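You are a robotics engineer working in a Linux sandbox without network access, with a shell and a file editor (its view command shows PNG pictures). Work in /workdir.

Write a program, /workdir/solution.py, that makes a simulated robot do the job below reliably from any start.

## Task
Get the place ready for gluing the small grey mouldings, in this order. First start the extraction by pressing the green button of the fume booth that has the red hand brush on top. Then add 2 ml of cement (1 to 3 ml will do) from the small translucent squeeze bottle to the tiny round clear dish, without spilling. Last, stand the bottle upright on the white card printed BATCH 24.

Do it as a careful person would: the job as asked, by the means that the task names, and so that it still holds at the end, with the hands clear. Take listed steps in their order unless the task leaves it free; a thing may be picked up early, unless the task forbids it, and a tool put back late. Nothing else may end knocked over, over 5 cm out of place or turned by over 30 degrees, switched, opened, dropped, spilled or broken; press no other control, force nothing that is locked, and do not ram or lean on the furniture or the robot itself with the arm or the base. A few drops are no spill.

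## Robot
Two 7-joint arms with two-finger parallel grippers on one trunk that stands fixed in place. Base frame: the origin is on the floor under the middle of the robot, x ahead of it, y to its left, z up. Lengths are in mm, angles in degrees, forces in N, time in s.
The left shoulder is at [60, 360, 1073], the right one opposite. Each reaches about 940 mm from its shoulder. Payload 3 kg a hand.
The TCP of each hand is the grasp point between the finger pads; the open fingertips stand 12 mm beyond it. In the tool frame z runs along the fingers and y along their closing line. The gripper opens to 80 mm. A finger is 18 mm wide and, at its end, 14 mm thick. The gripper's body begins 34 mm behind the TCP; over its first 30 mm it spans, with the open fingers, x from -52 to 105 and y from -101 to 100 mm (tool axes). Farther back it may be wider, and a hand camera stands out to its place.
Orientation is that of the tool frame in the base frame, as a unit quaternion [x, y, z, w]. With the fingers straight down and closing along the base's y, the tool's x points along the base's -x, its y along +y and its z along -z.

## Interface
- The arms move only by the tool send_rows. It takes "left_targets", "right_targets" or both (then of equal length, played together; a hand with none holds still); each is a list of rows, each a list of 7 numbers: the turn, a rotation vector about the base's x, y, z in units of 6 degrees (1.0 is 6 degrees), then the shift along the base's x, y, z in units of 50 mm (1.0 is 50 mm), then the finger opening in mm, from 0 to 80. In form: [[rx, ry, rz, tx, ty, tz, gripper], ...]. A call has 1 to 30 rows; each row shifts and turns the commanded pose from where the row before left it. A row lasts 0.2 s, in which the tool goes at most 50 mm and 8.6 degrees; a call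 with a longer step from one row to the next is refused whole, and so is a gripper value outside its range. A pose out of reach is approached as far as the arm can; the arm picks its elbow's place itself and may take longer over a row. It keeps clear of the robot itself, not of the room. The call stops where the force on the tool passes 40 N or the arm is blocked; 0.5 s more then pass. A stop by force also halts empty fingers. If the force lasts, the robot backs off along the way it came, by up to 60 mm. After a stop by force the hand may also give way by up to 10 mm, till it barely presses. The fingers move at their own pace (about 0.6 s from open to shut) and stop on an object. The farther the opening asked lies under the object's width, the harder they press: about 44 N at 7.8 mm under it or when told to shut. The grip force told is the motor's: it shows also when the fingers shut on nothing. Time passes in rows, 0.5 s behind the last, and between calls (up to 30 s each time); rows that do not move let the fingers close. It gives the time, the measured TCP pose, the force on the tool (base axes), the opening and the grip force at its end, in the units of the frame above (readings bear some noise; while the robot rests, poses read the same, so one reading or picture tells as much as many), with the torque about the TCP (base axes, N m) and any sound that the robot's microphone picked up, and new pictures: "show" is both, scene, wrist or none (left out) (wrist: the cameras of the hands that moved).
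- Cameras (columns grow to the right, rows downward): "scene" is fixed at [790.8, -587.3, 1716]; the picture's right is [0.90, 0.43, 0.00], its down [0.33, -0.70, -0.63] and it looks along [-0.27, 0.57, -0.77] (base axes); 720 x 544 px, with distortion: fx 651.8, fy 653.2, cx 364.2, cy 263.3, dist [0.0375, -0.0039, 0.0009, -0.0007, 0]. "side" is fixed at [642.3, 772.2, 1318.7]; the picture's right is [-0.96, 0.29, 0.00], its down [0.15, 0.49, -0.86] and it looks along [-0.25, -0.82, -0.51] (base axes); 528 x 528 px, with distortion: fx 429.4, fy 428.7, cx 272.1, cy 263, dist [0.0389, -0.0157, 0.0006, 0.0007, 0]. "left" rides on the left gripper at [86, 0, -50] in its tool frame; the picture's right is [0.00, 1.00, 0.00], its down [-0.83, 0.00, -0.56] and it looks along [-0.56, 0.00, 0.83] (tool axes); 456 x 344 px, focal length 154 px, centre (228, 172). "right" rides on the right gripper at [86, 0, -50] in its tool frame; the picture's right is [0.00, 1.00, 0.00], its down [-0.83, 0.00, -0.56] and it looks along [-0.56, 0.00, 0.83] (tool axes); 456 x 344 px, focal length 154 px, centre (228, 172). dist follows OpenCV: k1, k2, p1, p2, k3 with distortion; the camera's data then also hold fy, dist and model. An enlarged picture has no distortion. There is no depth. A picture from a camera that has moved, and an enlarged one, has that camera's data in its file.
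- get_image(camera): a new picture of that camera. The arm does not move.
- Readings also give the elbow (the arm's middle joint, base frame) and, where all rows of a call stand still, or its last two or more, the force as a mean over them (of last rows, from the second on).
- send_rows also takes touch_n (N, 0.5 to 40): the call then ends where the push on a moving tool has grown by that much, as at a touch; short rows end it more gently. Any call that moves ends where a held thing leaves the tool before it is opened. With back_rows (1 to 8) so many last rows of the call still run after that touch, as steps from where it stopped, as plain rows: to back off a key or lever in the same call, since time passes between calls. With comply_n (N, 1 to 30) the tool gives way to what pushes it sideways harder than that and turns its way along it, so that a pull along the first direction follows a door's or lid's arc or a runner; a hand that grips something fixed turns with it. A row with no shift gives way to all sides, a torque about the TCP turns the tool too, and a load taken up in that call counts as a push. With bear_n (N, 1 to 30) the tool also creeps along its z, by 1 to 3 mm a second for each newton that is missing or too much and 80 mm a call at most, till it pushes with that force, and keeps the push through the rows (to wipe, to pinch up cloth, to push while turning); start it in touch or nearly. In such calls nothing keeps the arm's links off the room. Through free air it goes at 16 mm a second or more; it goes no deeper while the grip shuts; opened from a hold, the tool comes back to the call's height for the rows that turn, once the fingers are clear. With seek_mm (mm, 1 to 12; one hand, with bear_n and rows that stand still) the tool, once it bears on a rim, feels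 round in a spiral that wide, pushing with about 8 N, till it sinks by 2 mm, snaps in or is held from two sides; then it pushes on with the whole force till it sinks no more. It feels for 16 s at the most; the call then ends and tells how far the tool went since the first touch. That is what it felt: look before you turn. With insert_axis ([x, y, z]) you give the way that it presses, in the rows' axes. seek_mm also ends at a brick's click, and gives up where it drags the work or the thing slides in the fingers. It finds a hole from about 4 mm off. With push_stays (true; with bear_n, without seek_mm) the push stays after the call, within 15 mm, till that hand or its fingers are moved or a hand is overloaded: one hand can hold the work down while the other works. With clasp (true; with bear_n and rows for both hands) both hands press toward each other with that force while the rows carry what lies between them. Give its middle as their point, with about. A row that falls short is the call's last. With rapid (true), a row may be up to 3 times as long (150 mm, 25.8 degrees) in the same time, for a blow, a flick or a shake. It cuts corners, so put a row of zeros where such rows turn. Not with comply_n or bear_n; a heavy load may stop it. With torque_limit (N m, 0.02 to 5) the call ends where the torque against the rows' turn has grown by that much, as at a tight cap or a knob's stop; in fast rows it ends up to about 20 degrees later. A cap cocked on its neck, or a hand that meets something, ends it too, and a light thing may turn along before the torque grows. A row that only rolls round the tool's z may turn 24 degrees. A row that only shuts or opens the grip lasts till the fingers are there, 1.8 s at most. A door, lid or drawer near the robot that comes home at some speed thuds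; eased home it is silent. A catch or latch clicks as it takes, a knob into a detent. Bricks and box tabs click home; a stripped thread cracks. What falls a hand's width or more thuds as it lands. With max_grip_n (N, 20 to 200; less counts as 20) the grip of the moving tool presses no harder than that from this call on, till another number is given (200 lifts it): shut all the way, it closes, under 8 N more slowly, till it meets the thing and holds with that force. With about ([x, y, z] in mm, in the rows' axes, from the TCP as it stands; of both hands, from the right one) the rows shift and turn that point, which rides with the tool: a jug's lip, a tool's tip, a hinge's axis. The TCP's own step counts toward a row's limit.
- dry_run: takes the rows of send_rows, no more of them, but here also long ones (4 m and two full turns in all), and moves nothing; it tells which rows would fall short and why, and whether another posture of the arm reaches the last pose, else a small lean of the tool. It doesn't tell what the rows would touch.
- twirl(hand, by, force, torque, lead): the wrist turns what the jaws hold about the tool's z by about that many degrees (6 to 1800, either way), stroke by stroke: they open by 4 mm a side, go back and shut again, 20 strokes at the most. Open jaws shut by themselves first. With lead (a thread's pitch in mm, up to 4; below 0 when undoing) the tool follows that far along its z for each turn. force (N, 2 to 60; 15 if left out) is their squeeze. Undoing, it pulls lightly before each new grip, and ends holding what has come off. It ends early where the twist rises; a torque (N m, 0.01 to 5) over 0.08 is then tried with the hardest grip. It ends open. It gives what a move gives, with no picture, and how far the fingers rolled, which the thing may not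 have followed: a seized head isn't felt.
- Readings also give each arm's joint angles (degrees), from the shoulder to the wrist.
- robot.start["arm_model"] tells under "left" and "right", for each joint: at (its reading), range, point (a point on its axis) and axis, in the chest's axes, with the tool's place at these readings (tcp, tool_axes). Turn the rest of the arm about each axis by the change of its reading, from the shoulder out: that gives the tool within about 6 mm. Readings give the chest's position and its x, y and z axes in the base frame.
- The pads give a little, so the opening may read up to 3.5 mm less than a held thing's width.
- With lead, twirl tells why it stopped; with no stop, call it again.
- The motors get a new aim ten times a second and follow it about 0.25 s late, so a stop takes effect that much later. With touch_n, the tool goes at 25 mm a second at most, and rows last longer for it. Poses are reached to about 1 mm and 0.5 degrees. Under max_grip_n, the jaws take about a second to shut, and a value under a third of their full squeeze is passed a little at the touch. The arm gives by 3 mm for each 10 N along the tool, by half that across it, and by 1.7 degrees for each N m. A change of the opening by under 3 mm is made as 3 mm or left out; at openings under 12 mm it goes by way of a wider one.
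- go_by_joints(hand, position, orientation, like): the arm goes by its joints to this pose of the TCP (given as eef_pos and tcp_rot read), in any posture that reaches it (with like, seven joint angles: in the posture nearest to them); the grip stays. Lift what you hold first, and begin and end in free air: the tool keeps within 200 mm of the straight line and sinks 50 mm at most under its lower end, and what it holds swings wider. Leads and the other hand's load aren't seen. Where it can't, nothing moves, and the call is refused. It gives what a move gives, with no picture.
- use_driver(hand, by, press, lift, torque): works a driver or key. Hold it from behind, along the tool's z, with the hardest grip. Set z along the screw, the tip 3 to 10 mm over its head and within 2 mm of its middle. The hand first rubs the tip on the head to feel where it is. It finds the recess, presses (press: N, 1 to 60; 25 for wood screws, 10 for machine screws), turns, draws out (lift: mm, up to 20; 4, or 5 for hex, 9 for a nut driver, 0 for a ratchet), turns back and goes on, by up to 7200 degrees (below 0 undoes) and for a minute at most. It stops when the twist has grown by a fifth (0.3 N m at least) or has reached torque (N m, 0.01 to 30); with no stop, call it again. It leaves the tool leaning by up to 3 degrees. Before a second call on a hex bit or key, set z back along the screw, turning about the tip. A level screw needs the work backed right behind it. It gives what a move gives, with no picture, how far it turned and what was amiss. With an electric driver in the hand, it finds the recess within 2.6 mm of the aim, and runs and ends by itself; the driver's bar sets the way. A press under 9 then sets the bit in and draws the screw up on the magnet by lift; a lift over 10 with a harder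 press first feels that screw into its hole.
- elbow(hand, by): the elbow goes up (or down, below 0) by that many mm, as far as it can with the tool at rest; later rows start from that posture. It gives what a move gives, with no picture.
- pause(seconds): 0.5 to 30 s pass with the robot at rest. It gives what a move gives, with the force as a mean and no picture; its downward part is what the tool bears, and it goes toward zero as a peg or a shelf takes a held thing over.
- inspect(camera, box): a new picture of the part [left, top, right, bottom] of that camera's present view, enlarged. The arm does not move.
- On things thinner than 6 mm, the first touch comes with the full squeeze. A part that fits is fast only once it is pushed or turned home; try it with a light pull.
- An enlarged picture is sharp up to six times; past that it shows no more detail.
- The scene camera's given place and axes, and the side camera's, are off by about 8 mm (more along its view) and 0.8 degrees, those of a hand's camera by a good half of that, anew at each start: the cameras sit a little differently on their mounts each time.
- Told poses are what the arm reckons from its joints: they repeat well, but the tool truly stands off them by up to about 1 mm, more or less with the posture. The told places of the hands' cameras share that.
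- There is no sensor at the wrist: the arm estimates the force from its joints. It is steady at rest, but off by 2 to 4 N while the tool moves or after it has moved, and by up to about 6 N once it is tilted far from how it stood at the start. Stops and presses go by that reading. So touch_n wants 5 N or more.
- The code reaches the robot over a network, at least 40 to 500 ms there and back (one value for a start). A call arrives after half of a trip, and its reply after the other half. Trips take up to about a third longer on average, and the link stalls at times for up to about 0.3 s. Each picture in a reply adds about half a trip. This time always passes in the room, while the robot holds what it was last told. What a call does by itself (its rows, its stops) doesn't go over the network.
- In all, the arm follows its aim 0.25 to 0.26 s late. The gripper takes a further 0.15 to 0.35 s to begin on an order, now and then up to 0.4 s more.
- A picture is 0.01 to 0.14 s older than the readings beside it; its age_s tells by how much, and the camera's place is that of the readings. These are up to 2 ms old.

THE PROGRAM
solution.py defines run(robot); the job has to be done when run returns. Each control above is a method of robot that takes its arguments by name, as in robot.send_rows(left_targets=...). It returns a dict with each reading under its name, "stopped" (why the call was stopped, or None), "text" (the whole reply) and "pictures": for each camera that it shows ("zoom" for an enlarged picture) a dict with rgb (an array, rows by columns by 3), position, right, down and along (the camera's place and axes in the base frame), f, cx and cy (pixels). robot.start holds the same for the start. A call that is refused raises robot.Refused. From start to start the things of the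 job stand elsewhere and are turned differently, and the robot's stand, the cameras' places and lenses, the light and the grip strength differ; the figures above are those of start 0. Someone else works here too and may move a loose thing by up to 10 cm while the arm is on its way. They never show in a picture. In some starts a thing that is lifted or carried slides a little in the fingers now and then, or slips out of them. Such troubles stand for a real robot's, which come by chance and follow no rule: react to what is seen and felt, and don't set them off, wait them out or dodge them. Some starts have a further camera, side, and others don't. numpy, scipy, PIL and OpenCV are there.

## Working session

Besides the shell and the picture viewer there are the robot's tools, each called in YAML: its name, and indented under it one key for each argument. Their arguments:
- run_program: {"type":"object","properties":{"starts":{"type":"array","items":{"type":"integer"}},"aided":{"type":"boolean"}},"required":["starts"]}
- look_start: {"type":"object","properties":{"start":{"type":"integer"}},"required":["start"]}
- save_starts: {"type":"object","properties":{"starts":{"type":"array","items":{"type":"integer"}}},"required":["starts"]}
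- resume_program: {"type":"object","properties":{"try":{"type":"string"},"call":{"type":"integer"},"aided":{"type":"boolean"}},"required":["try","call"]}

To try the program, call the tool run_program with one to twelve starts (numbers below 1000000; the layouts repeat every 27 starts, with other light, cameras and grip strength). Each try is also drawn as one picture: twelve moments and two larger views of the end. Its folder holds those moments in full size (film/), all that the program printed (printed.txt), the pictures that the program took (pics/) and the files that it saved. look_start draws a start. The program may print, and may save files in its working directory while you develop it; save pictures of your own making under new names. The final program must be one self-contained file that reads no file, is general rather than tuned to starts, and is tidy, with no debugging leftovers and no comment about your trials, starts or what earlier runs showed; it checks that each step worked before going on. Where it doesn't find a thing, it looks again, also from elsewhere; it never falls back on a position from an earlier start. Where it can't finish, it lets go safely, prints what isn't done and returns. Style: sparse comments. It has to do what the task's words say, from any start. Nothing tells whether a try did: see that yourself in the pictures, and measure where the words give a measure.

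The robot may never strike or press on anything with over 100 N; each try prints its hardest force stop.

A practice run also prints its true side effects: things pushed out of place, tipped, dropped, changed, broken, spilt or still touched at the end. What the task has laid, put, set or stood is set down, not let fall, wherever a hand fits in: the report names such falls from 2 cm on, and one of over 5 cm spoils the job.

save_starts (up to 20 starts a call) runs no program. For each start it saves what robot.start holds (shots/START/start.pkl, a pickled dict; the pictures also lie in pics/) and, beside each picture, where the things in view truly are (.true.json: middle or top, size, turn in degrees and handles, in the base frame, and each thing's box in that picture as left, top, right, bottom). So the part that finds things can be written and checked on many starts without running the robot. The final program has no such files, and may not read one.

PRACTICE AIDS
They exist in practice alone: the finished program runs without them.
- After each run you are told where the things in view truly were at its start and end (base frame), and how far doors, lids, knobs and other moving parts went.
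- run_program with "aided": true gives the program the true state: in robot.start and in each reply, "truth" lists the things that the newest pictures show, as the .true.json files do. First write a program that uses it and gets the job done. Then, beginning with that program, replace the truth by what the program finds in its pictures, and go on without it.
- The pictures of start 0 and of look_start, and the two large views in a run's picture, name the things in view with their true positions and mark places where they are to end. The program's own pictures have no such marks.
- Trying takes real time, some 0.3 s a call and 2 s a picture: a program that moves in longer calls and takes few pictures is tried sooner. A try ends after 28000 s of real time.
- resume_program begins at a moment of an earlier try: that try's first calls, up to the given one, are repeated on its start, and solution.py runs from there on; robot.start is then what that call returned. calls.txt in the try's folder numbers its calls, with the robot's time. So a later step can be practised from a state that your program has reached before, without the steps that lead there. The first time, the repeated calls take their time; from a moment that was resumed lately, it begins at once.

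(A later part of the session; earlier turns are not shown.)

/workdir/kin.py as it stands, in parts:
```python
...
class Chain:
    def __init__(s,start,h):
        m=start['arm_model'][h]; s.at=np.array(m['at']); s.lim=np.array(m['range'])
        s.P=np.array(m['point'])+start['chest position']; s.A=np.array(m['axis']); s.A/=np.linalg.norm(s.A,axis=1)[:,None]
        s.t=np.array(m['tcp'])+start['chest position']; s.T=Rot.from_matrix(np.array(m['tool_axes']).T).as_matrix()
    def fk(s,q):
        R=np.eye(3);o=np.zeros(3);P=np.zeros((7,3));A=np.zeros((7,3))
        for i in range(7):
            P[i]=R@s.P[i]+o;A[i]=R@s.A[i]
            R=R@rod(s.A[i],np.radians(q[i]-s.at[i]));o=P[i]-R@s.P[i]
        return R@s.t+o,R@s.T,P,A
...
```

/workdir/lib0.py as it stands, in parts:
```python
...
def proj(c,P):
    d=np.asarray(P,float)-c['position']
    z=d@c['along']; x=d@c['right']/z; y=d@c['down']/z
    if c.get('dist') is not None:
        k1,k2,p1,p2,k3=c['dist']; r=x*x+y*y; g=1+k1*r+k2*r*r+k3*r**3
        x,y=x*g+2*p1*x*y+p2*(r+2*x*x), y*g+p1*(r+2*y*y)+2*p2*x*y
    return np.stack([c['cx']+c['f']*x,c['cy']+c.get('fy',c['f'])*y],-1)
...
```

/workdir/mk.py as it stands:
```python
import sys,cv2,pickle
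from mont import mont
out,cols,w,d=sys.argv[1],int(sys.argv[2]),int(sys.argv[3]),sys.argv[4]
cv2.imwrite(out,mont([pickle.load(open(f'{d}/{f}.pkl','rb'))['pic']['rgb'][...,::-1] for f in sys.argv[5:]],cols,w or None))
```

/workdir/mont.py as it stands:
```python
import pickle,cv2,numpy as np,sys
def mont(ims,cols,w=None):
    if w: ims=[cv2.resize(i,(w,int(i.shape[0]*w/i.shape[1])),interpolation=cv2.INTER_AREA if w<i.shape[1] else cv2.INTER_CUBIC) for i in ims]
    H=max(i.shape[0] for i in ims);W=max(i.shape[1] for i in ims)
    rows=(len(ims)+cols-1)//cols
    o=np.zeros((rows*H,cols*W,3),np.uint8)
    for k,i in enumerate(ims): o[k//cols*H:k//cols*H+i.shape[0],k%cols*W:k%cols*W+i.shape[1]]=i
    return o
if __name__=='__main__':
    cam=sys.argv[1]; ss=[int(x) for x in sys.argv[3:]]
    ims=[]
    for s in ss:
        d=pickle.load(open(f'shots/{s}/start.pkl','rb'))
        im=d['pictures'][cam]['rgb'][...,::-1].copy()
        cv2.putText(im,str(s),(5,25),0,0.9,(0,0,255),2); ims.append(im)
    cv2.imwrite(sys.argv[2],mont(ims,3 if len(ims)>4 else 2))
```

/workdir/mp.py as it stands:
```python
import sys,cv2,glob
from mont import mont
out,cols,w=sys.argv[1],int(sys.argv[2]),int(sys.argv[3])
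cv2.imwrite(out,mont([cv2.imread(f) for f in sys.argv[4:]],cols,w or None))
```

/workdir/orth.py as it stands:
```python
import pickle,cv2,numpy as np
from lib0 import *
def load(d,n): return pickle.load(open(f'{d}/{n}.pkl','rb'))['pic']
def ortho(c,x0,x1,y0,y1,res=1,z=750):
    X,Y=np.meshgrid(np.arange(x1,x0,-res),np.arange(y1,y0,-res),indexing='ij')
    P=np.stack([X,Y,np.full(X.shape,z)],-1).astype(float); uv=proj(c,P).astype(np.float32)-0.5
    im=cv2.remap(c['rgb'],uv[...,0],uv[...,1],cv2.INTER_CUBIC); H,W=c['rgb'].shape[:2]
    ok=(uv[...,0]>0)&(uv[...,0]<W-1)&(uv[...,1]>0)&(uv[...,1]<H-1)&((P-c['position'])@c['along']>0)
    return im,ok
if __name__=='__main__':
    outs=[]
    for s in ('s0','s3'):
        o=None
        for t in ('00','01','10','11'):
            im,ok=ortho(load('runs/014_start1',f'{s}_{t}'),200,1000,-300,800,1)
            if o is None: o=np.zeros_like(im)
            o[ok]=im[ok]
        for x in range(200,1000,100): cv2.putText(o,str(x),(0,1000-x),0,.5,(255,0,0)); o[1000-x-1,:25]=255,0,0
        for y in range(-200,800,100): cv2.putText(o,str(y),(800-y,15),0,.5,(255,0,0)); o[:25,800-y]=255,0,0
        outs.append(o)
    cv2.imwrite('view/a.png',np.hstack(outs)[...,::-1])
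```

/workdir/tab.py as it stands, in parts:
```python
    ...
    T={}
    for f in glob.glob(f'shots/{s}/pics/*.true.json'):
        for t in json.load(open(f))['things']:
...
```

View /workdir/view/a.png

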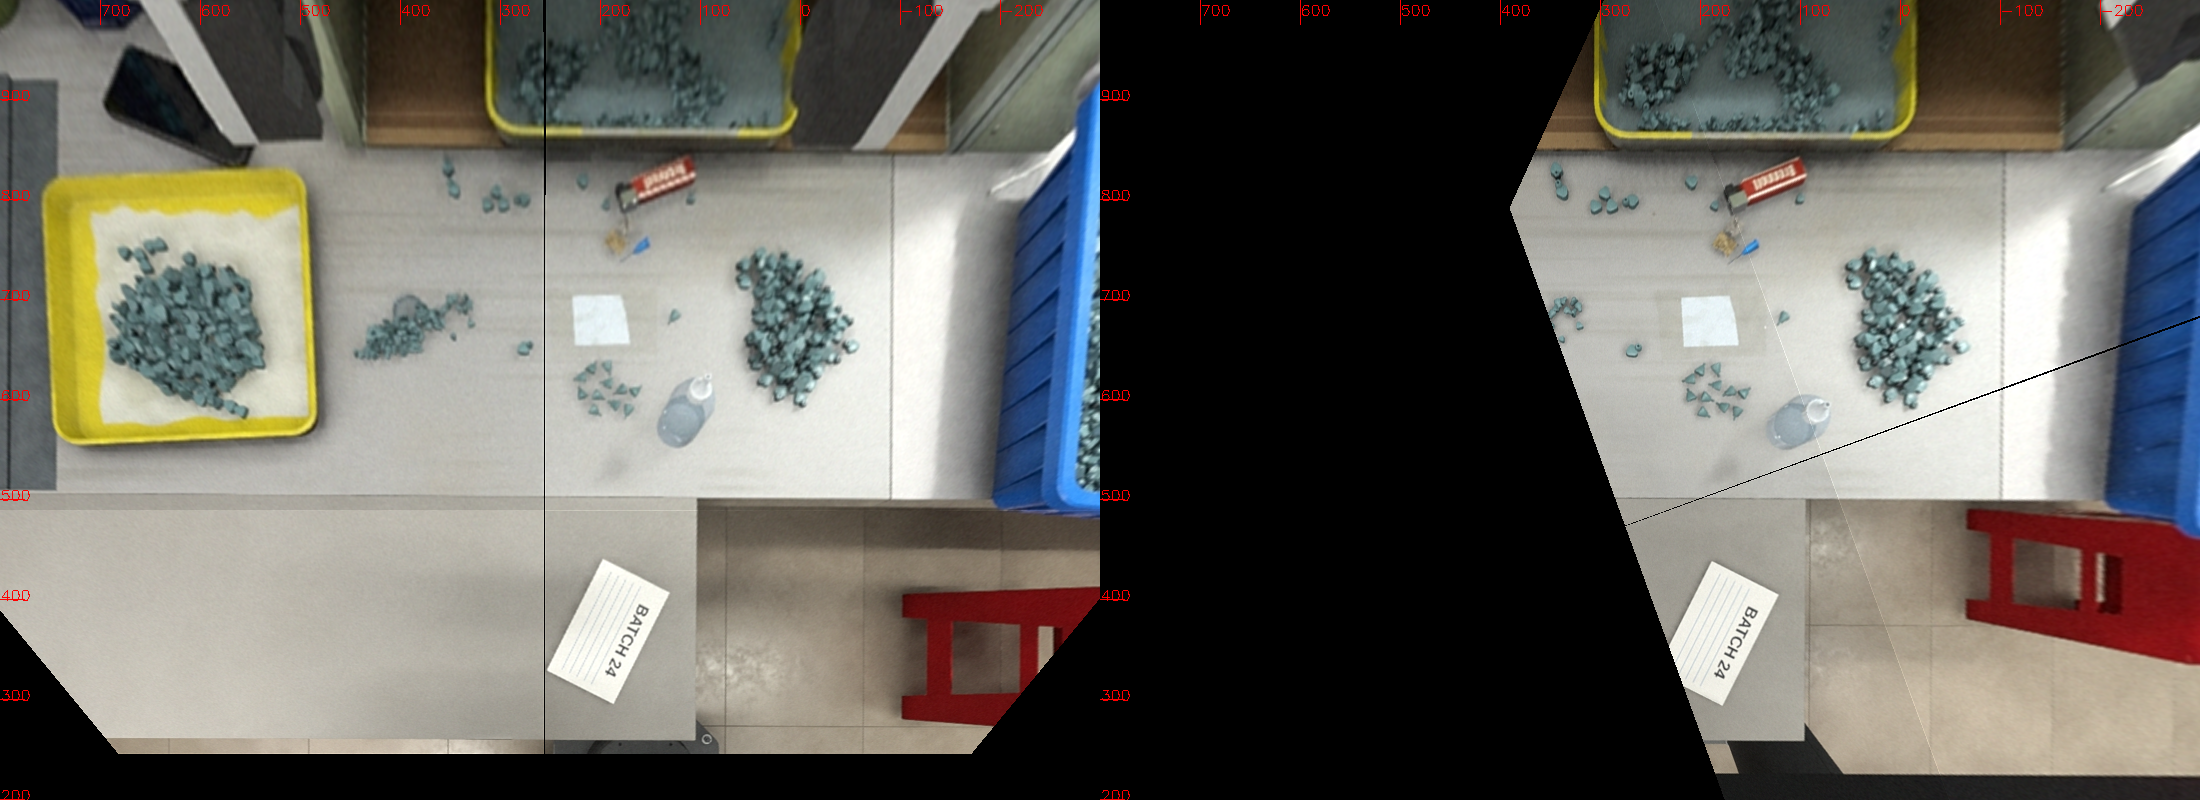

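```bash
cd /workdir && python mk.py view/a.png 4 0 runs/014_start1 booth bz0 brush near bz1 in bz2 s0_full && python mk.py view/b.png 4 0 runs/014_start7 booth bz0 brush near bz1 in bz2 s0_full; python - <<'E'
import cv2
a=cv2.imread('/workdir/view/a.png');b=cv2.imread('/workdir/view/b.png')
import numpy as np
cv2.imwrite('/workdir/view/a.png',np.vstack([a,b]))
E
python mp.py view/b.png 6 304 $(for s in 0 1 2 3 4 5 6 7 8 9 10 11 12 13 14 15 16 17 18 19 20 21 22 23; do echo shots/$s/pics/000_right.png; done)
```

```text
(no output)
```

View /workdir/view/a.png

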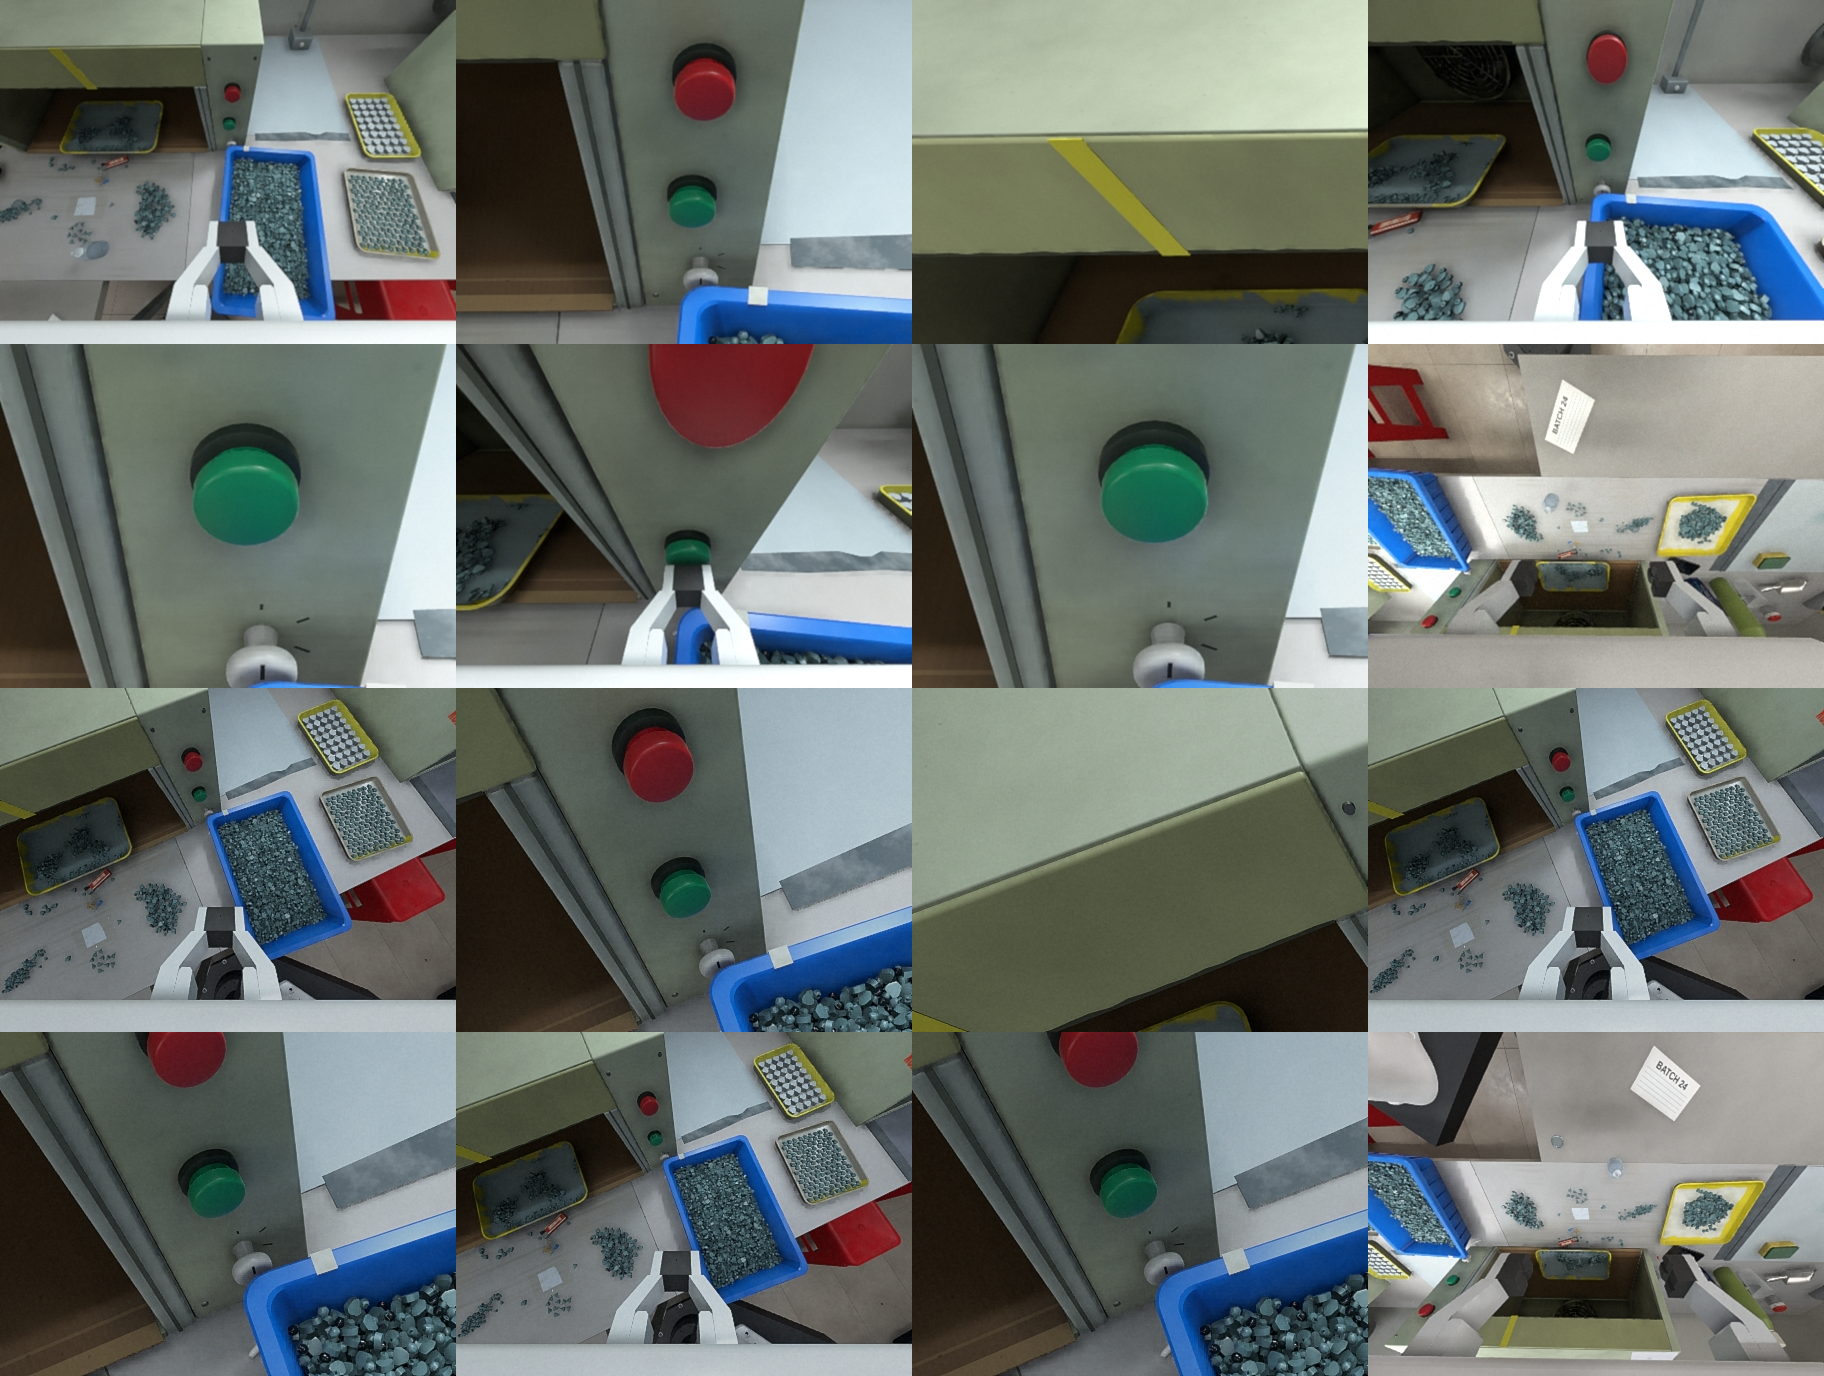

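View /workdir/view/b.png

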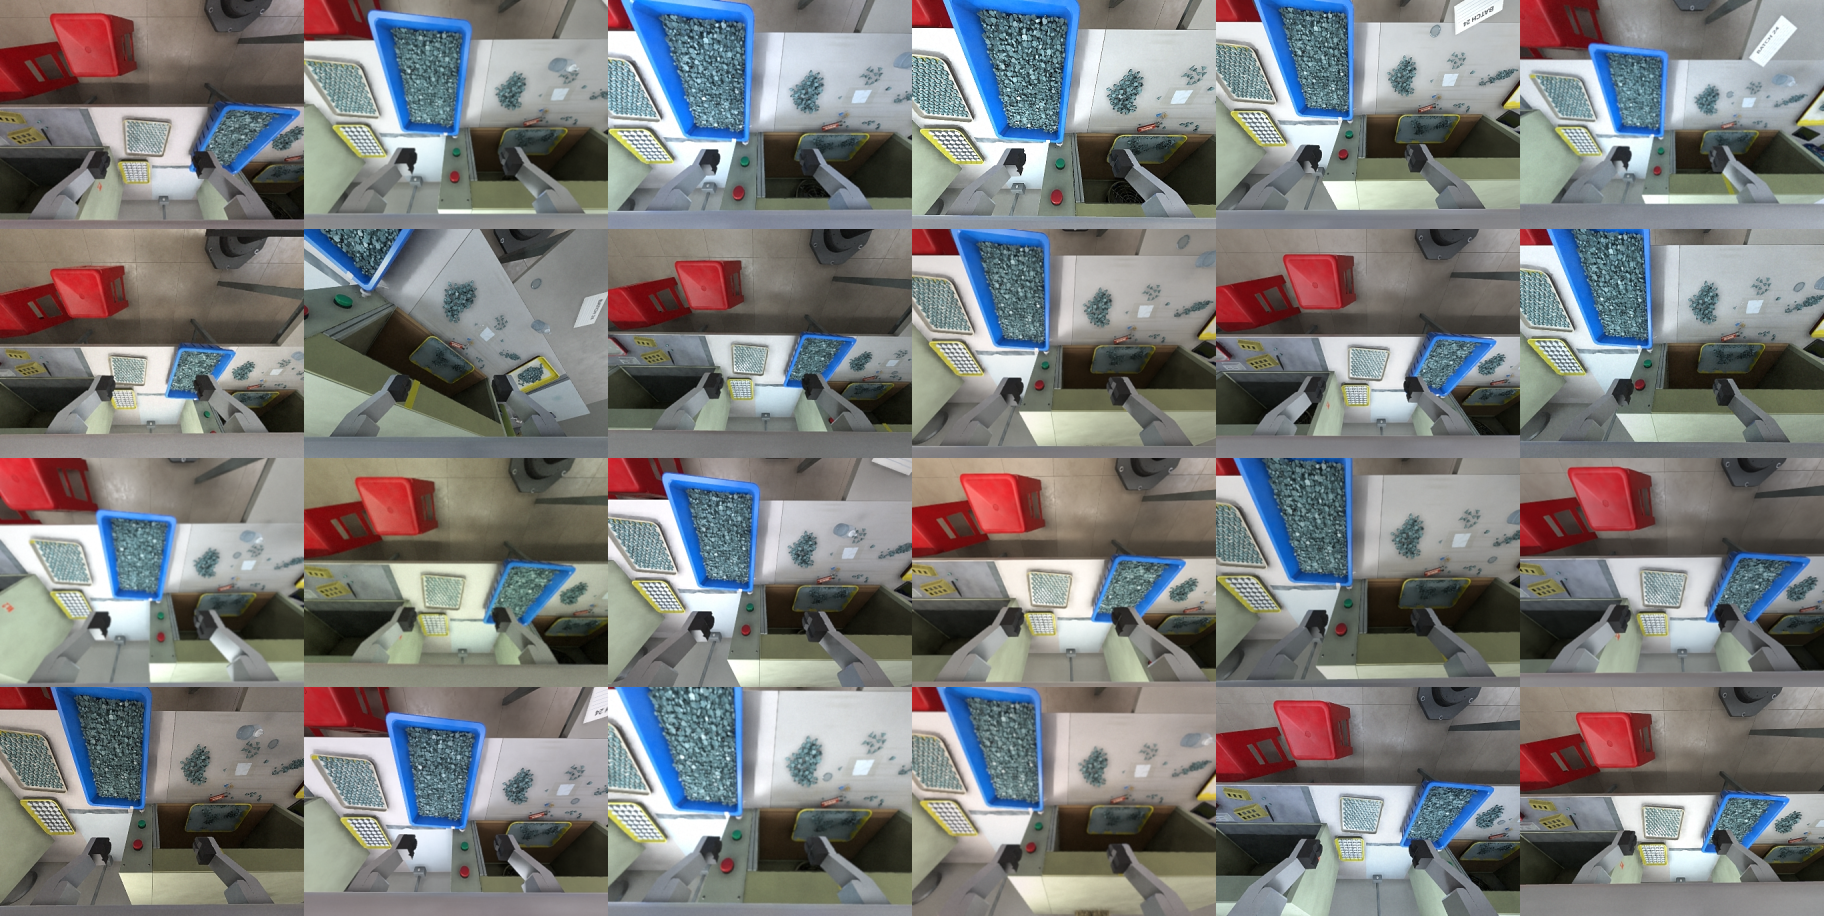

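```bash
cd /workdir && cat e2.py e7.py | head -60; python - <<'E'
import pickle,numpy as np
from kin import *
np.set_printoptions(precision=0,suppress=True,linewidth=200)
st=pickle.load(open('shots/1/start.pkl','rb'))
for n in ('near','in'):
    s=pickle.load(open(f'runs/014_start1/{n}.pkl','rb'))['st']
    c=Chain(st,'right'); t,T,P,A=c.fk(np.array(s['right_joint angles'])); print(s['right_joint angles'],s['right_eef_pos'],t); print(P)
import glob
for s in range(40):
    d=pickle.load(open(f'shots/{s}/start.pkl','rb'))
    print(s,d['chest axes'][0],d['left_tcp_rot'],d['right_tcp_rot'],d['left_joint angles'],d['right_joint angles'],d['pictures']['left']['f'],d['pictures']['right']['f']) if s in(0,1,6,7,12,24,34) else 0
E
ls runs/014_start1/film
```

```text
def run(robot):
    b=B(robot); P=robot.start['pictures']
    bot=np.array(b.thing('bottle')['centre']); dish=np.array(b.thing('dish')['centre'])
    R=toolR(-90,62,180); g=np.array([bot[0],bot[1],750+37.])
    b.move('left',g-R[:,2]*60+[0,0,100],R,grip=80)
    b.move('left',g-R[:,2]*60,R)
    b.img('left','pre')
    b.move('left',g,R,v=15)
    b.img('left','at')
    b.zoom_at('side',P['side'],g+[0,40,20],70,'side_at')
    for op in (50,44,41,38):
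        b.hold('left',op,5,max_grip_n=20)
    print(b.st['text'])
    b.move('left',g+[0,0,100],R,v=20)
    b.img('left','lift'); print(b.thing('bottle'))
    b.zoom_at('side',P['side'],g+[0,0,100],50,'side_lift')
def run(robot):
    b=B(robot)
    bot=np.array(b.thing('bottle')['centre']); dish=np.array(b.thing('dish')['centre'])
    b.move('left',[470,420,950],toolR(-90,0,0))
    for a in (40,50,60):
        R=toolR(-90,a,0); g=np.array([450,470,850.])
        b.move('left',g,R)
        b.move('left',g-[0,0,30],R)
        b.move('left',g-[0,0,85],R,v=3,touch_n=6)
        print('   TOUCH',a,b.pose('left')[0][2]-750)
        b.move('left',g,R)
    b.move('left',[520,350,950],toolR(-90,0,0))
    b.move('left',None,toolR(0,0,0))
    R=toolR(-90,62,180); g=np.array([bot[0],bot[1],750+37.])
    b.move('left',g-R[:,2]*60+[0,0,100],R,grip=80)
    b.move('left',g-R[:,2]*60,R)
    b.move('left',g,R,v=15)
    b.hold('left',46,3); b.hold('left',40,5)
    b.move('left',g+[0,0,100],R,v=20)
    b.move('left',None,toolR(-90,0,180)); b.move('left',None,toolR(0,0,0)); b.move('left',None,toolR(-90,15,0))
    print(b.thing('bottle'))
    noz=46*np.array([np.sin(np.radians(62)),0,-np.cos(np.radians(62))])
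    aim=np.array([dish[0],dish[1]-4,790.])
    for a in (15,30,40,50):
        R=toolR(-90,a,0); b.move('left',aim-R@noz,R,v=20,w=3)
        c=b.img('left')
    b.zoom_at('left',c,dish,70,'z0')
    robot.pause(seconds=5)
    b.zoom_at('left',c,dish,70,'z1')
[8.0, 26.6, 6.5, 116.9, -158.1, 40.6, -16.0] [732.7, -213.1, 925.1] [ 733. -213.  925.]
[[  60. -360. 1073.]
 [  60. -360. 1073.]
 [ 200. -340. 1355.]
 [ 271. -321. 1319.]
 [ 555. -237. 1060.]
 [ 555. -237. 1060.]
 [ 636. -213.  951.]]
[7.1, 42.7, 5.5, 93.7, -158.2, 33.4, -19.2] [825.9, -213.2, 895.6] [ 826. -212.  895.]
[[  60. -360. 1073.]
 [  60. -360. 1073.]
 [ 273. -333. 1305.]
 [ 332. -318. 1249.]
 [ 648. -241. 1029.]
 [ 648. -241. 1029.]
 [ 729. -212.  921.]]
0 [1.0, 0.0, 0.0] [0.001, 1.0, 0.001, 0.0] [0.0, 1.0, 0.0, 0.0] [4.2, -28.3, 5.3, 138.5, 2.6, 69.7, 7.9] [-33.8, -19.5, -3.2, 145.3, -1.3, 54.2, -36.0] 154.5 154.5
1 [1.0, -0.0002, 0.0] [0.0, 1.0, 0.0, 0.0] [0.0, 1.0, 0.0, 0.0] [3.5, -20.4, 5.4, 137.7, 2.1, 62.6, 7.7] [11.1, 0.6, 4.4, 115.0, 0.0, 64.4, 15.6] 154.5 154.5
6 [1.0, 0.0, 0.0] [0.001, 1.0, 0.0, 0.001] [0.0, 1.0, 0.0, 0.0] [5.3, 1.5, 4.1, 110.7, -0.2, 67.7, 9.3] [-45.4, -23.2, -0.5, 139.6, -0.2, 63.6, -45.8] 154.5 154.5
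7 [1.0, 0.0002, 0.0] [0.0, 1.0, 0.001, 0.0] [0.002, 1.0, 0.0, 0.0] [47.3, 10.7, 0.0, 101.0, 0.0, 68.4, 47.3] [-22.4, -25.0, -0.3, 138.8, -0.1, 66.2, -22.5] 154.5 154.5
12 [1.0, -0.0002, 0.0] [0.0, 1.0, 0.0, 0.0] [0.0, 1.0, -0.001, 0.0] [2.1, -1.0, -0.2, 123.1, 0.0, 57.9, 2.0] [7.1, -6.3, 4.9, 118.4, 0.5, 67.9, 11.8] 154.5 154.5
24 [1.0, -0.0002, 0.0] [0.001, 1.0, 0.0, 0.0] [0.0, 1.0, 0.0, 0.0] [3.6, -21.5, 4.7, 141.9, 2.0, 59.6, 6.9] [23.6, 4.5, 4.3, 103.7, -0.3, 71.8, 28.0] 154.5 154.5
34 [1.0, 0.0, 0.0] [0.0, 1.0, 0.0, 0.0] [0.001, 1.0, 0.001, 0.0] [30.4, 18.1, 8.5, 96.3, -2.9, 65.9, 39.7] [-15.9, -36.3, -0.8, 149.7, -0.4, 66.7, -16.4] 154.5 154.5
00_0s.png
01_6s.png
02_13s.png
03_19s.png
04_26s.png
05_32s.png
06_37s.png
07_43s.png
08_48s.png
09_54s.png
10_61s.png
11_63s.png
```

View /workdir/runs/014_start1/film.png

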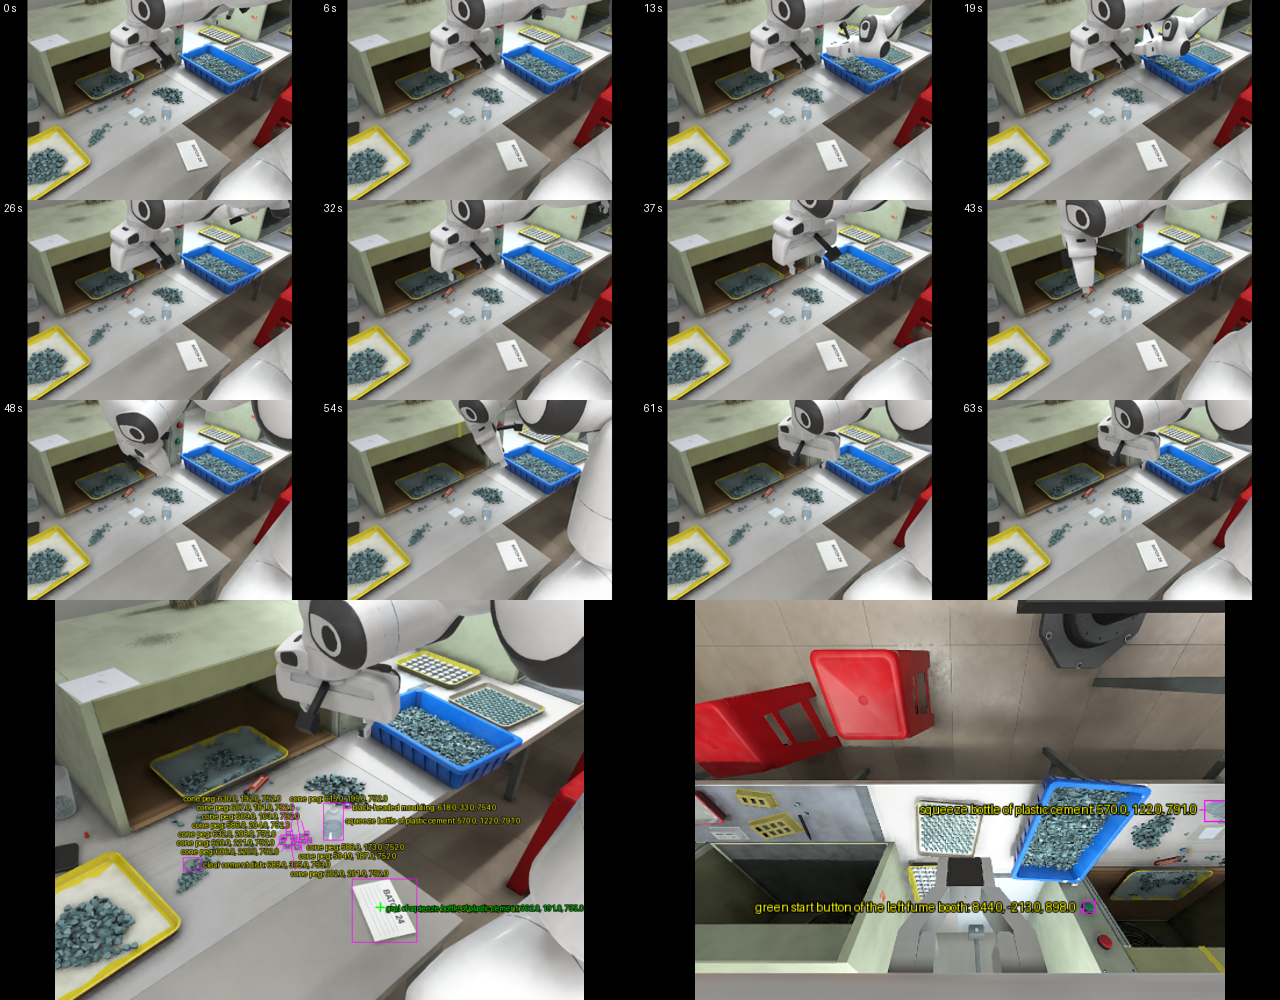

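```bash
mkdir -p /workdir/src && cd /workdir
cat > src/a_base.py <<'E'
"""Start the booth's extraction, dose cement into the dish, stand the bottle on the card."""
import cv2
import numpy as np
from scipy import ndimage
from scipy.optimize import least_squares, minimize
from scipy.spatial.transform import Rotation

# Lengths in mm, angles in degrees. A pose is (x, y, z, heading, pitch): the heading points to the
# hand camera's side, and the pitch swings the fingers from straight down toward the heading.
BENCH = 750.0
UP = np.array([0.0, 0.0, 1.0])


class Failure(Exception):
    pass


def flat(heading):
    a = np.radians(heading)
    return np.stack([np.cos(a), np.sin(a), np.zeros_like(a)], -1)


def bearing(vector):
    return np.degrees(np.arctan2(vector[1], vector[0]))


def wrap(angle, period=360.0):
    return (angle + period / 2) % period - period / 2


def on_bench(point, height=0.0):
    return np.array([point[0], point[1], BENCH + height])


def attitude(heading, pitch):
    ahead = flat(heading)
    c, s = np.cos(np.radians(pitch))[..., None], np.sin(np.radians(pitch))[..., None]
    return np.stack([c * ahead + s * UP, np.cross(ahead, UP), s * ahead - c * UP], -1)


def pose(point, heading, pitch):
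    return np.array([*point, heading, pitch], float)


def gap(a, b):
    return float(np.hypot(a[0] - b[0], a[1] - b[1]))
E
cat > src/b_motion.py <<'E'


class Chain:
    """Kinematics of one arm, for many postures at once."""

    def __init__(self, start, side):
        model = start["arm_model"][side]
        chest, axes = np.array(start["chest position"]), np.array(start["chest axes"])
        self.zero = np.array(model["at"])
        self.limits = np.array(model["range"])
        self.points = np.array(model["point"]) @ axes + chest
        self.axes = np.array(model["axis"]) @ axes
        self.tcp = np.array(model["tcp"]) @ axes + chest
        self.tool = Rotation.from_matrix((np.array(model["tool_axes"]) @ axes).T).as_matrix()

    def forward(self, joints):
        turn, shift = np.tile(np.eye(3), (len(joints), 1, 1)), 0.0
        points, axes = [], []
        for point, axis, angle in zip(self.points, self.axes, np.radians(joints - self.zero).T):
            points.append(turn @ point + shift)
            axes.append(turn @ axis)
            turn = turn @ Rotation.from_rotvec(np.outer(angle, axis)).as_matrix()
            shift = points[-1] - turn @ point
        return turn @ self.tcp + shift, turn @ self.tool, np.stack(points, 1), np.stack(axes, 1)

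    def track(self, joints, poses):
        """Least-motion step to the poses; gives the joints, their places and the miss in mm."""
        wanted = attitude(poses[:, 3], poses[:, 4])
        for _ in range(3):
            tcp, tool, points, axes = self.forward(joints)
            twist = Rotation.from_matrix(wanted @ tool.transpose(0, 2, 1)).as_rotvec()
            miss = np.hstack([(poses[:, :3] - tcp) / 300, twist])
            jac = np.concatenate([np.cross(axes, tcp[:, None] - points) / 300, axes], 2)
            push = np.linalg.solve(jac.transpose(0, 2, 1) @ jac + 1e-4 * np.eye(6), miss[..., None])
            joints = joints + np.degrees(jac @ push)[..., 0]
        return joints, points, 300 * np.linalg.norm(miss, axis=1)


class Obstacles:
    """What stands on the bench, as footprints with a height each."""
    CELL, CORNER, SHAPE = 4.0, np.array([-400.0, -1300.0]), (450, 650)

    def __init__(self):
        self.layers = {}
        self.cells = np.moveaxis(np.indices(self.SHAPE), 0, -1) * self.CELL + self.CORNER

    def put(self, name, mask, height):
        if mask.any():
            self.layers[name] = (ndimage.distance_transform_edt(~mask) * self.CELL, BENCH + height)

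    def put_disc(self, name, centre, radius, height):
        self.put(name, np.linalg.norm(self.cells - centre[:2], axis=-1) <= radius, height)

    def clearance(self, points, radii, skip=()):
        index = np.rint((points[..., :2] - self.CORNER) / self.CELL).astype(int)
        i, j = np.moveaxis(np.clip(index, 0, np.array(self.SHAPE) - 1), -1, 0)
        free = 3 * (points[..., 2] - BENCH - radii)
        for name, (distance, top) in self.layers.items():
            if name not in skip:
                over = points[..., 2] - top
                apart = np.maximum(distance[i, j], np.hypot(distance[i, j], np.maximum(over, 0)))
                free = np.minimum(free, np.maximum(apart - radii, 3 * (over - radii)))
        return free.min(-1)


# Outline of the hand in tool axes, as balls (x, y, z, radius).
HAND = np.array(
    [(x, y, z, 0) for x in (-10, 10) for y, z in ((-54, 12), (54, 12), (-60, -15), (60, -15))]
    + [(x, y, z, 0) for x in (-32, 0, 32) for y in range(-100, 101, 25) for z in (-36, -70, -100)]
    + [(x, y, z, 0) for x, z in ((-52, -43), (-52, -75), (101, -53), (112, -72), (80, -95), (65, -45))
       for y in (-22, 0, 22)]
    + [(-72, y, -110, 0) for y in (-60, -30, 0, 30, 60)]
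    + [(0, 0, z, 52) for z in (-140, -180, -215)], float)


class Arm:
    def __init__(self, link, side, obstacles):
        self.link, self.side, self.obstacles = link, side, obstacles
        self.chain = Chain(link.robot.start, side)
        self.shoulder = self.chain.points[0]
        self.grip = 80.0
        self.mount = np.zeros(6)

    def read(self, name):
        return np.array(self.link.state[f"{self.side}_{name}"], float)

    @property
    def tool(self):
        return Rotation.from_quat(self.read("tcp_rot")).as_matrix()

    @property
    def pose(self):
        x, y, z = self.tool.T
        return pose(self.read("eef_pos"), bearing([-y[1], y[0]]), np.degrees(np.arctan2(x[2], -z[2])))

    def rate(self, routes, skip=(), load=None):
        """Worst margin on each route: degrees to a joint's limit, or mm to an obstacle."""
        routes = np.array(routes, float)
        balls = HAND if load is None else np.vstack([HAND, load])
        joints = np.tile(self.read("joint angles"), (len(routes), 1))
        at = np.tile(self.pose, (len(routes), 1))
        worst = np.full(len(routes), 30.0)
        for goal in routes.transpose(1, 0, 2):
            steps = int(np.max(np.abs(goal - at) / [20, 20, 20, 6, 6])) + 1
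            for share in np.arange(1, steps + 1) / steps:
                now, before = at + share * (goal - at), joints
                joints, points, miss = self.chain.track(joints, now)
                hand = now[:, None, :3] + balls[:, :3] @ attitude(now[:, 3], now[:, 4]).transpose(0, 2, 1)
                along = np.linspace(0, 1, 5)[:, None]
                forearm = points[:, None, 4] * (1 - along) + points[:, None, 3] * along
                worst = np.min([
                    worst, 30 - 10 * miss, 40 - np.abs(joints - before).max(1),
                    (joints - self.chain.limits[:, 0]).min(1), (self.chain.limits[:, 1] - joints).min(1),
                    self.obstacles.clearance(hand, balls[:, 3], skip),
                    self.obstacles.clearance(forearm, 75.0, skip)], 0)
            at = goal
        return worst
E
cat > t_feas.py <<'E'
import pickle,json,glob,time,sys
exec(open('src/a_base.py').read()+open('src/b_motion.py').read())
np.set_printoptions(precision=0,suppress=True,linewidth=220)
class L: pass
def truth(s):
    T={}
    for f in glob.glob(f'shots/{s}/pics/*.true.json'):
        for t in json.load(open(f))['things']: T.setdefault(t['name'],t)
    g=lambda k:[t for n,t in T.items() if k in n][0]
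    return g
for s in [int(a) for a in sys.argv[1:]]:
    st=pickle.load(open(f'shots/{s}/start.pkl','rb')); g=truth(s)
    l=L(); l.robot=L(); l.robot.start=st; l.state=st
    bt=np.array(g('green')['handles'][0]); u=np.array(g('green')['axis']); v=np.cross(UP,u)
    ob=Obstacles(); a=(ob.cells-bt[:2])@u[:2]; b=(ob.cells-bt[:2])@v[:2]
    ob.put('booth',(a>8)&(b>-50)&(b<660),312); ob.put('bin',(a>-345)&(b<25)&(b>-220),82); ob.put('tray',(a>-290)&(b>695)&(b<970),25)
    for sd in(1,-1): ob.put_disc('base%d'%sd,np.array([60,360*sd]),100,400)
    side='right' if s%27==7 else 'left'
    arm=Arm(l,side,ob); p0=arm.pose; p0[3]=p0[3]
    bot,dish,card=[on_bench(g(k)['centre']) for k in('bottle','dish','card')]
    H=p0[3]+np.arange(-270,271,15)
    t=time.time()
    print(s,'bot',bot[:2],'dish',dish[:2],'card',card[:2]); print('head ',(H-p0[3]+180).astype(int))
    for nm,o in(('bot  ',bot),('card ',card)):
        print(nm,arm.rate([[pose(o+UP*200-flat(h)*70,h,40),pose(o+UP*80-flat(h)*70,h,66),pose(o+UP*38,h,66)] for h in H]).clip(-9).astype(int))
    o=dish
    print('dish ',arm.rate([[pose(o+UP*200-flat(h)*70,h,40),pose(o+UP*58-flat(h)*70,h,66),pose(o+UP*58-flat(h)*40,h,21),pose(o+UP*31-flat(h)*50,h,-40)] for h in H]).clip(-9).astype(int),time.time()-t)
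E
python t_feas.py 0 1 7 8 16 18 20 24 | sed 's/  */ /g' | awk '{printf "%-6s",$1; for(i=2;i<=NF;i++) printf "%5s",$i; print ""}'
```

```text
0       bot[516.381.] dish[544.109.] card[329.236.]
head   [-90  -75  -60  -45  -30  -15    0   15   30   45   60   75   90  105  120  135  150  165  180  195  210  225  240  255  270  285  300  315  330  345  360  375  390  405  420  435 450]
bot     [-9   -9   -9   -9   -9   -9   -9    4   10   13   20   23   23   23   23   23   23   20    4    8    0    0    0    0    0    8   12    0   11    8   -9   -9   -9   -9   -9   -9  -9]
card    [-9   -9   -9   -9   -9   -9   -9   -9   -9   -9   11   19   23   23   23   23   23   23   23   23   23   23   17    9   -9   -9   -9   -9   -9   -9   -9   -9   -9   -9   -9   -9  -9]
dish    [-9   -9   -9   -9   -9   -9   20   20   20   20   20   20   20   20   -9   -9   -9   -9   -9   -9   20   10    1   -5   -9   -9   -9   -9   -9   -9   -9   -9   -9   -9   -9   -9  -9]0.4038374423980713
1       bot[570.122.] dish[685.395.] card[362.191.]
head   [-90  -75  -60  -45  -30  -15    0   15   30   45   60   75   90  105  120  135  150  165  180  195  210  225  240  255  270  285  300  315  330  345  360  375  390  405  420  435 450]
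bot     [-9   -9   -9   -9   -9   -1   19   23   23   23   23   23   23   23   -9   -9   -9   -9   -9   -9   -4   23   23   23   23   23   23   14   -8   -9   -9   -9   -9   -9   -9   -9  -9]
card    [-9   -9   -9   -9   -9   -9   -9   -9   -9   12   21   23   23   23   23   23   23   23   23   23   23   23   22   14    3   -9   -9   -9   -9   -9   -9   -9   -9   -9   -9   -9  -9]
dish    [-9   -9   -9   -9   -9   -9   -9   -9   18   16    8    4    8    4   -9   -9   -9   -9   -9   -9   -9   -9   -9    8    8    7   -2   -9   -9   -9   -9   -9   -9   -9   -9   -9  -9]0.4220900535583496
7       bot    [ 536.-177.] dish    [ 388.-242.] card[482. 11.]
head   [-90  -75  -60  -45  -30  -15    0   15   30   45   60   75   90  105  120  135  150  165  180  195  210  225  240  255  270  285  300  315  330  345  360  375  390  405  420  435 450]
bot     [-9   -9   -9   -9   -9   -9   -9   -9    0   18   22   23   23   23   23   21   23   23   -9   -9   -9   -9   23   23   23   23   23   23   23   19   12   -7   -9   -9   -9   -9  -9]
card    [-9   -9   -9   -9   -9   -9   -9   -9   -9   -9   13   23   23   23   23   23   23   23   -9   -9   -9   -9   -9   -9   22   23   23   23   23   23   23   18   -1   -9   -9   -9  -9]
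dish    [-9   -9   -9   -9   -9   -9   -9   -9   -9   -9   -9   -9   -9   -9   -9   -9    5   -7   -9   -9   -9   -9   -9    8   12   12   12    6   -9   -9   -9   -9   -9   -9   -9   -9  -9]0.42177438735961914
8       bot[609.203.] dish[810.221.] card[415.310.]
head   [-90  -75  -60  -45  -30  -15    0   15   30   45   60   75   90  105  120  135  150  165  180  195  210  225  240  255  270  285  300  315  330  345  360  375  390  405  420  435 450]
bot     [-9   -9   -9   -9   -9   -9    7   23   23   23   23   23   23   23   -9   -9   -9   -9   -9   -9   -9   23   23   23   23   23   23   23    5   -9   -9   -9   -9   -9   -9   -9  -9]
card    [-9   -9   -9   -9   -9   -9   -9   -9   -9   -9   10   19   23   23   23   23   23   23   23   23   23   23   23   23   19   10   -9   -9   -9   -9   -9   -9   -9   -9   -9   -9  -9]
dish    [-9   -9   -9   -9   -9   -9   -9   -9   -9   -9   -9   -9   -9   -9   -9   -9   -9   -9   -9   -9   -9   -9   -9   -9    0   -9   -9   -9   -9   -9   -9   -9   -9   -9   -9   -9  -9]0.43126869201660156
16      bot[603.337.] dish[761.370.] card[447.321.]
head   [-90  -75  -60  -45  -30  -15    0   15   30   45   60   75   90  105  120  135  150  165  180  195  210  225  240  255  270  285  300  315  330  345  360  375  390  405  420  435 450]
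bot     [-9   -9   -9   -9   -9   -9   -9    9   23   23   23   23   23   23   23    4   -9   -9   -9   -9   -9    7    4    7    7    7    4    8   23    3   -9   -9   -9   -9   -9   -9  -9]
card    [-9   -9   -9   -9   -9   -9   -9   -9   -9    4   14   23   23   23   23   23   23   23   23   23   23   23   23   23   23   16    8   -9   -9   -9   -9   -9   -9   -9   -9   -9  -9]
dish    [-9   -9   -9   -9   -9   -9   -9   -9   -9   -9   -7    0    0   -9   -9   -9   -9   -9   -9   -9   -9   -9   -9   -9    0    0   -8   -9   -9   -9   -9   -9   -9   -9   -9   -9  -9]0.4258432388305664
18      bot[555. 85.] dish[589.212.] card[321.189.]
head   [-90  -75  -60  -45  -30  -15    0   15   30   45   60   75   90  105  120  135  150  165  180  195  210  225  240  255  270  285  300  315  330  345  360  375  390  405  420  435 450]
bot     [-9   -9   -9   -9   -9    4   23   23   23   23   23   23   23   -9   -9   -9   -9   -9   -9   -9   12   23   23   23   23   23   23    8   -9   -9   -9   -9   -9   -9   -9   -9  -9]
card    [-9   -9   -9   -9   -9   -9   -9   -9   -9    9   18   23   23   23   23   23   23   23   23   23   23   23   15    6   -9   -9   -9   -9   -9   -9   -9   -9   -9   -9   -9   -9  -9]
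dish    [-9   -9   -9   -9   -9   -9   -9   20   20   20   20   20   20   20    3   -9   -9   -9   -9   -9   -9   20   18    8    0   -8   -9   -9   -9   -9   -9   -9   -9   -9   -9   -9  -9]0.4173409938812256
20      bot[527.436.] dish[713. 93.] card[300.258.]
head   [-90  -75  -60  -45  -30  -15    0   15   30   45   60   75   90  105  120  135  150  165  180  195  210  225  240  255  270  285  300  315  330  345  360  375  390  405  420  435 450]
bot     [-9   -9   -9   -9   -9   -9   -9   -4   12   14   20   23   23   23   16    4    0    0    0    0    0    0    0    0    0    0    0    0    4    0    0   -9   -9   -9   -9   -9  -9]
card    [-9   -9   -9   -9   -9   -9   -9   -9   -9   -9    4   13   20   23   23   23   23   23   23   23   23   20   13    5   -9   -9   -9   -9   -9   -9   -9   -9   -9   -9   -9   -9  -9]
dish    [-9   -9   -9   -9   -9   -9   -4   -4    8   20   20   -9   -9   -9   -9   -9   -9   -9   -9   -9   -9   -9   -9    0   -2   -9   -9   -9   -9   -9   -9   -9   -9   -9   -9   -9  -9]0.4260561466217041
24      bot[665.434.] dish[771.317.] card[445.314.]
head   [-90  -75  -60  -45  -30  -15    0   15   30   45   60   75   90  105  120  135  150  165  180  195  210  225  240  255  270  285  300  315  330  345  360  375  390  405  420  435 450]
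bot     [-9   -9   -9   -9   -9   -9   -9   -3   19   23   23   23   23   23   23   -9   -9   -9   -9   -9   -9   -9   -9    0    0    0    0    0    0    0   -5   -9   -9   -9   -9   -9  -9]
card    [-9   -9   -9   -9   -9   -9   -9   -9   -9    6   14   23   23   23   23   23   23   23   23   23   23   23   23   23   23   15    7   -9   -9   -9   -9   -9   -9   -9   -9   -9  -9]
dish    [-9   -9   -9   -9   -7   -9   -9   -9   -4   12   20   20   20   -9   -9   -9   -9   -9   -9   -9   -9   -9   -9   -9   13    3   -6   -9   -9   -9   -9   -9   -9   -9   -9   -9  -9]0.4279160499572754
```

```bash
cd /workdir && cat > t_plane.py <<'E'
import pickle,cv2,numpy as np
from lib0 import *
from orth import load
def plane(c,o,a,b,na,nb):
    I,J=np.meshgrid(np.arange(na),np.arange(nb),indexing='ij')
    P=o+I[...,None]*a+J[...,None]*b; uv=proj(c,P).astype(np.float32)-0.5
    im=cv2.remap(c['rgb'],uv[...,0],uv[...,1],cv2.INTER_CUBIC); im[((P-c['position'])@c['along'])<0]=0; return im
outs=[]
cams=[load('runs/014_start1',n) for n in('booth','s0_full','s1_full')]+[pickle.load(open(f'shots/{s}/start.pkl','rb'))['pictures']['scene'] for s in(1,2)]
for c in cams:
    print(c['position'])
    im=plane(c,np.array([847,520,1120.]),np.array([0,0,-1.]),np.array([0,-1.,0]),400,850)
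    for z in range(750,1120,50): cv2.putText(im,str(z),(0,1120-z),0,.4,(255,0,0)); im[1120-z,:40]=255,0,0
    for y in range(-300,520,50): cv2.putText(im,str(y),(520-y,12),0,.4,(255,0,0)); im[:25,520-y]=255,0,0
    outs.append(im)
outs.append(outs[0]*0)
cv2.imwrite('view/a.png',np.vstack([np.hstack(outs[i:i+2]) for i in(0,2,4)])[...,::-1])
E
python t_plane.py
```

```text
[ 615.  -214.1 1200.3]
[ 350.7  256.4 1169.7]
[ 536.1  320.9 1107.9]
[  -2.2  670.4 1460.5]
[ 666.2  691.9 1539.3]
```

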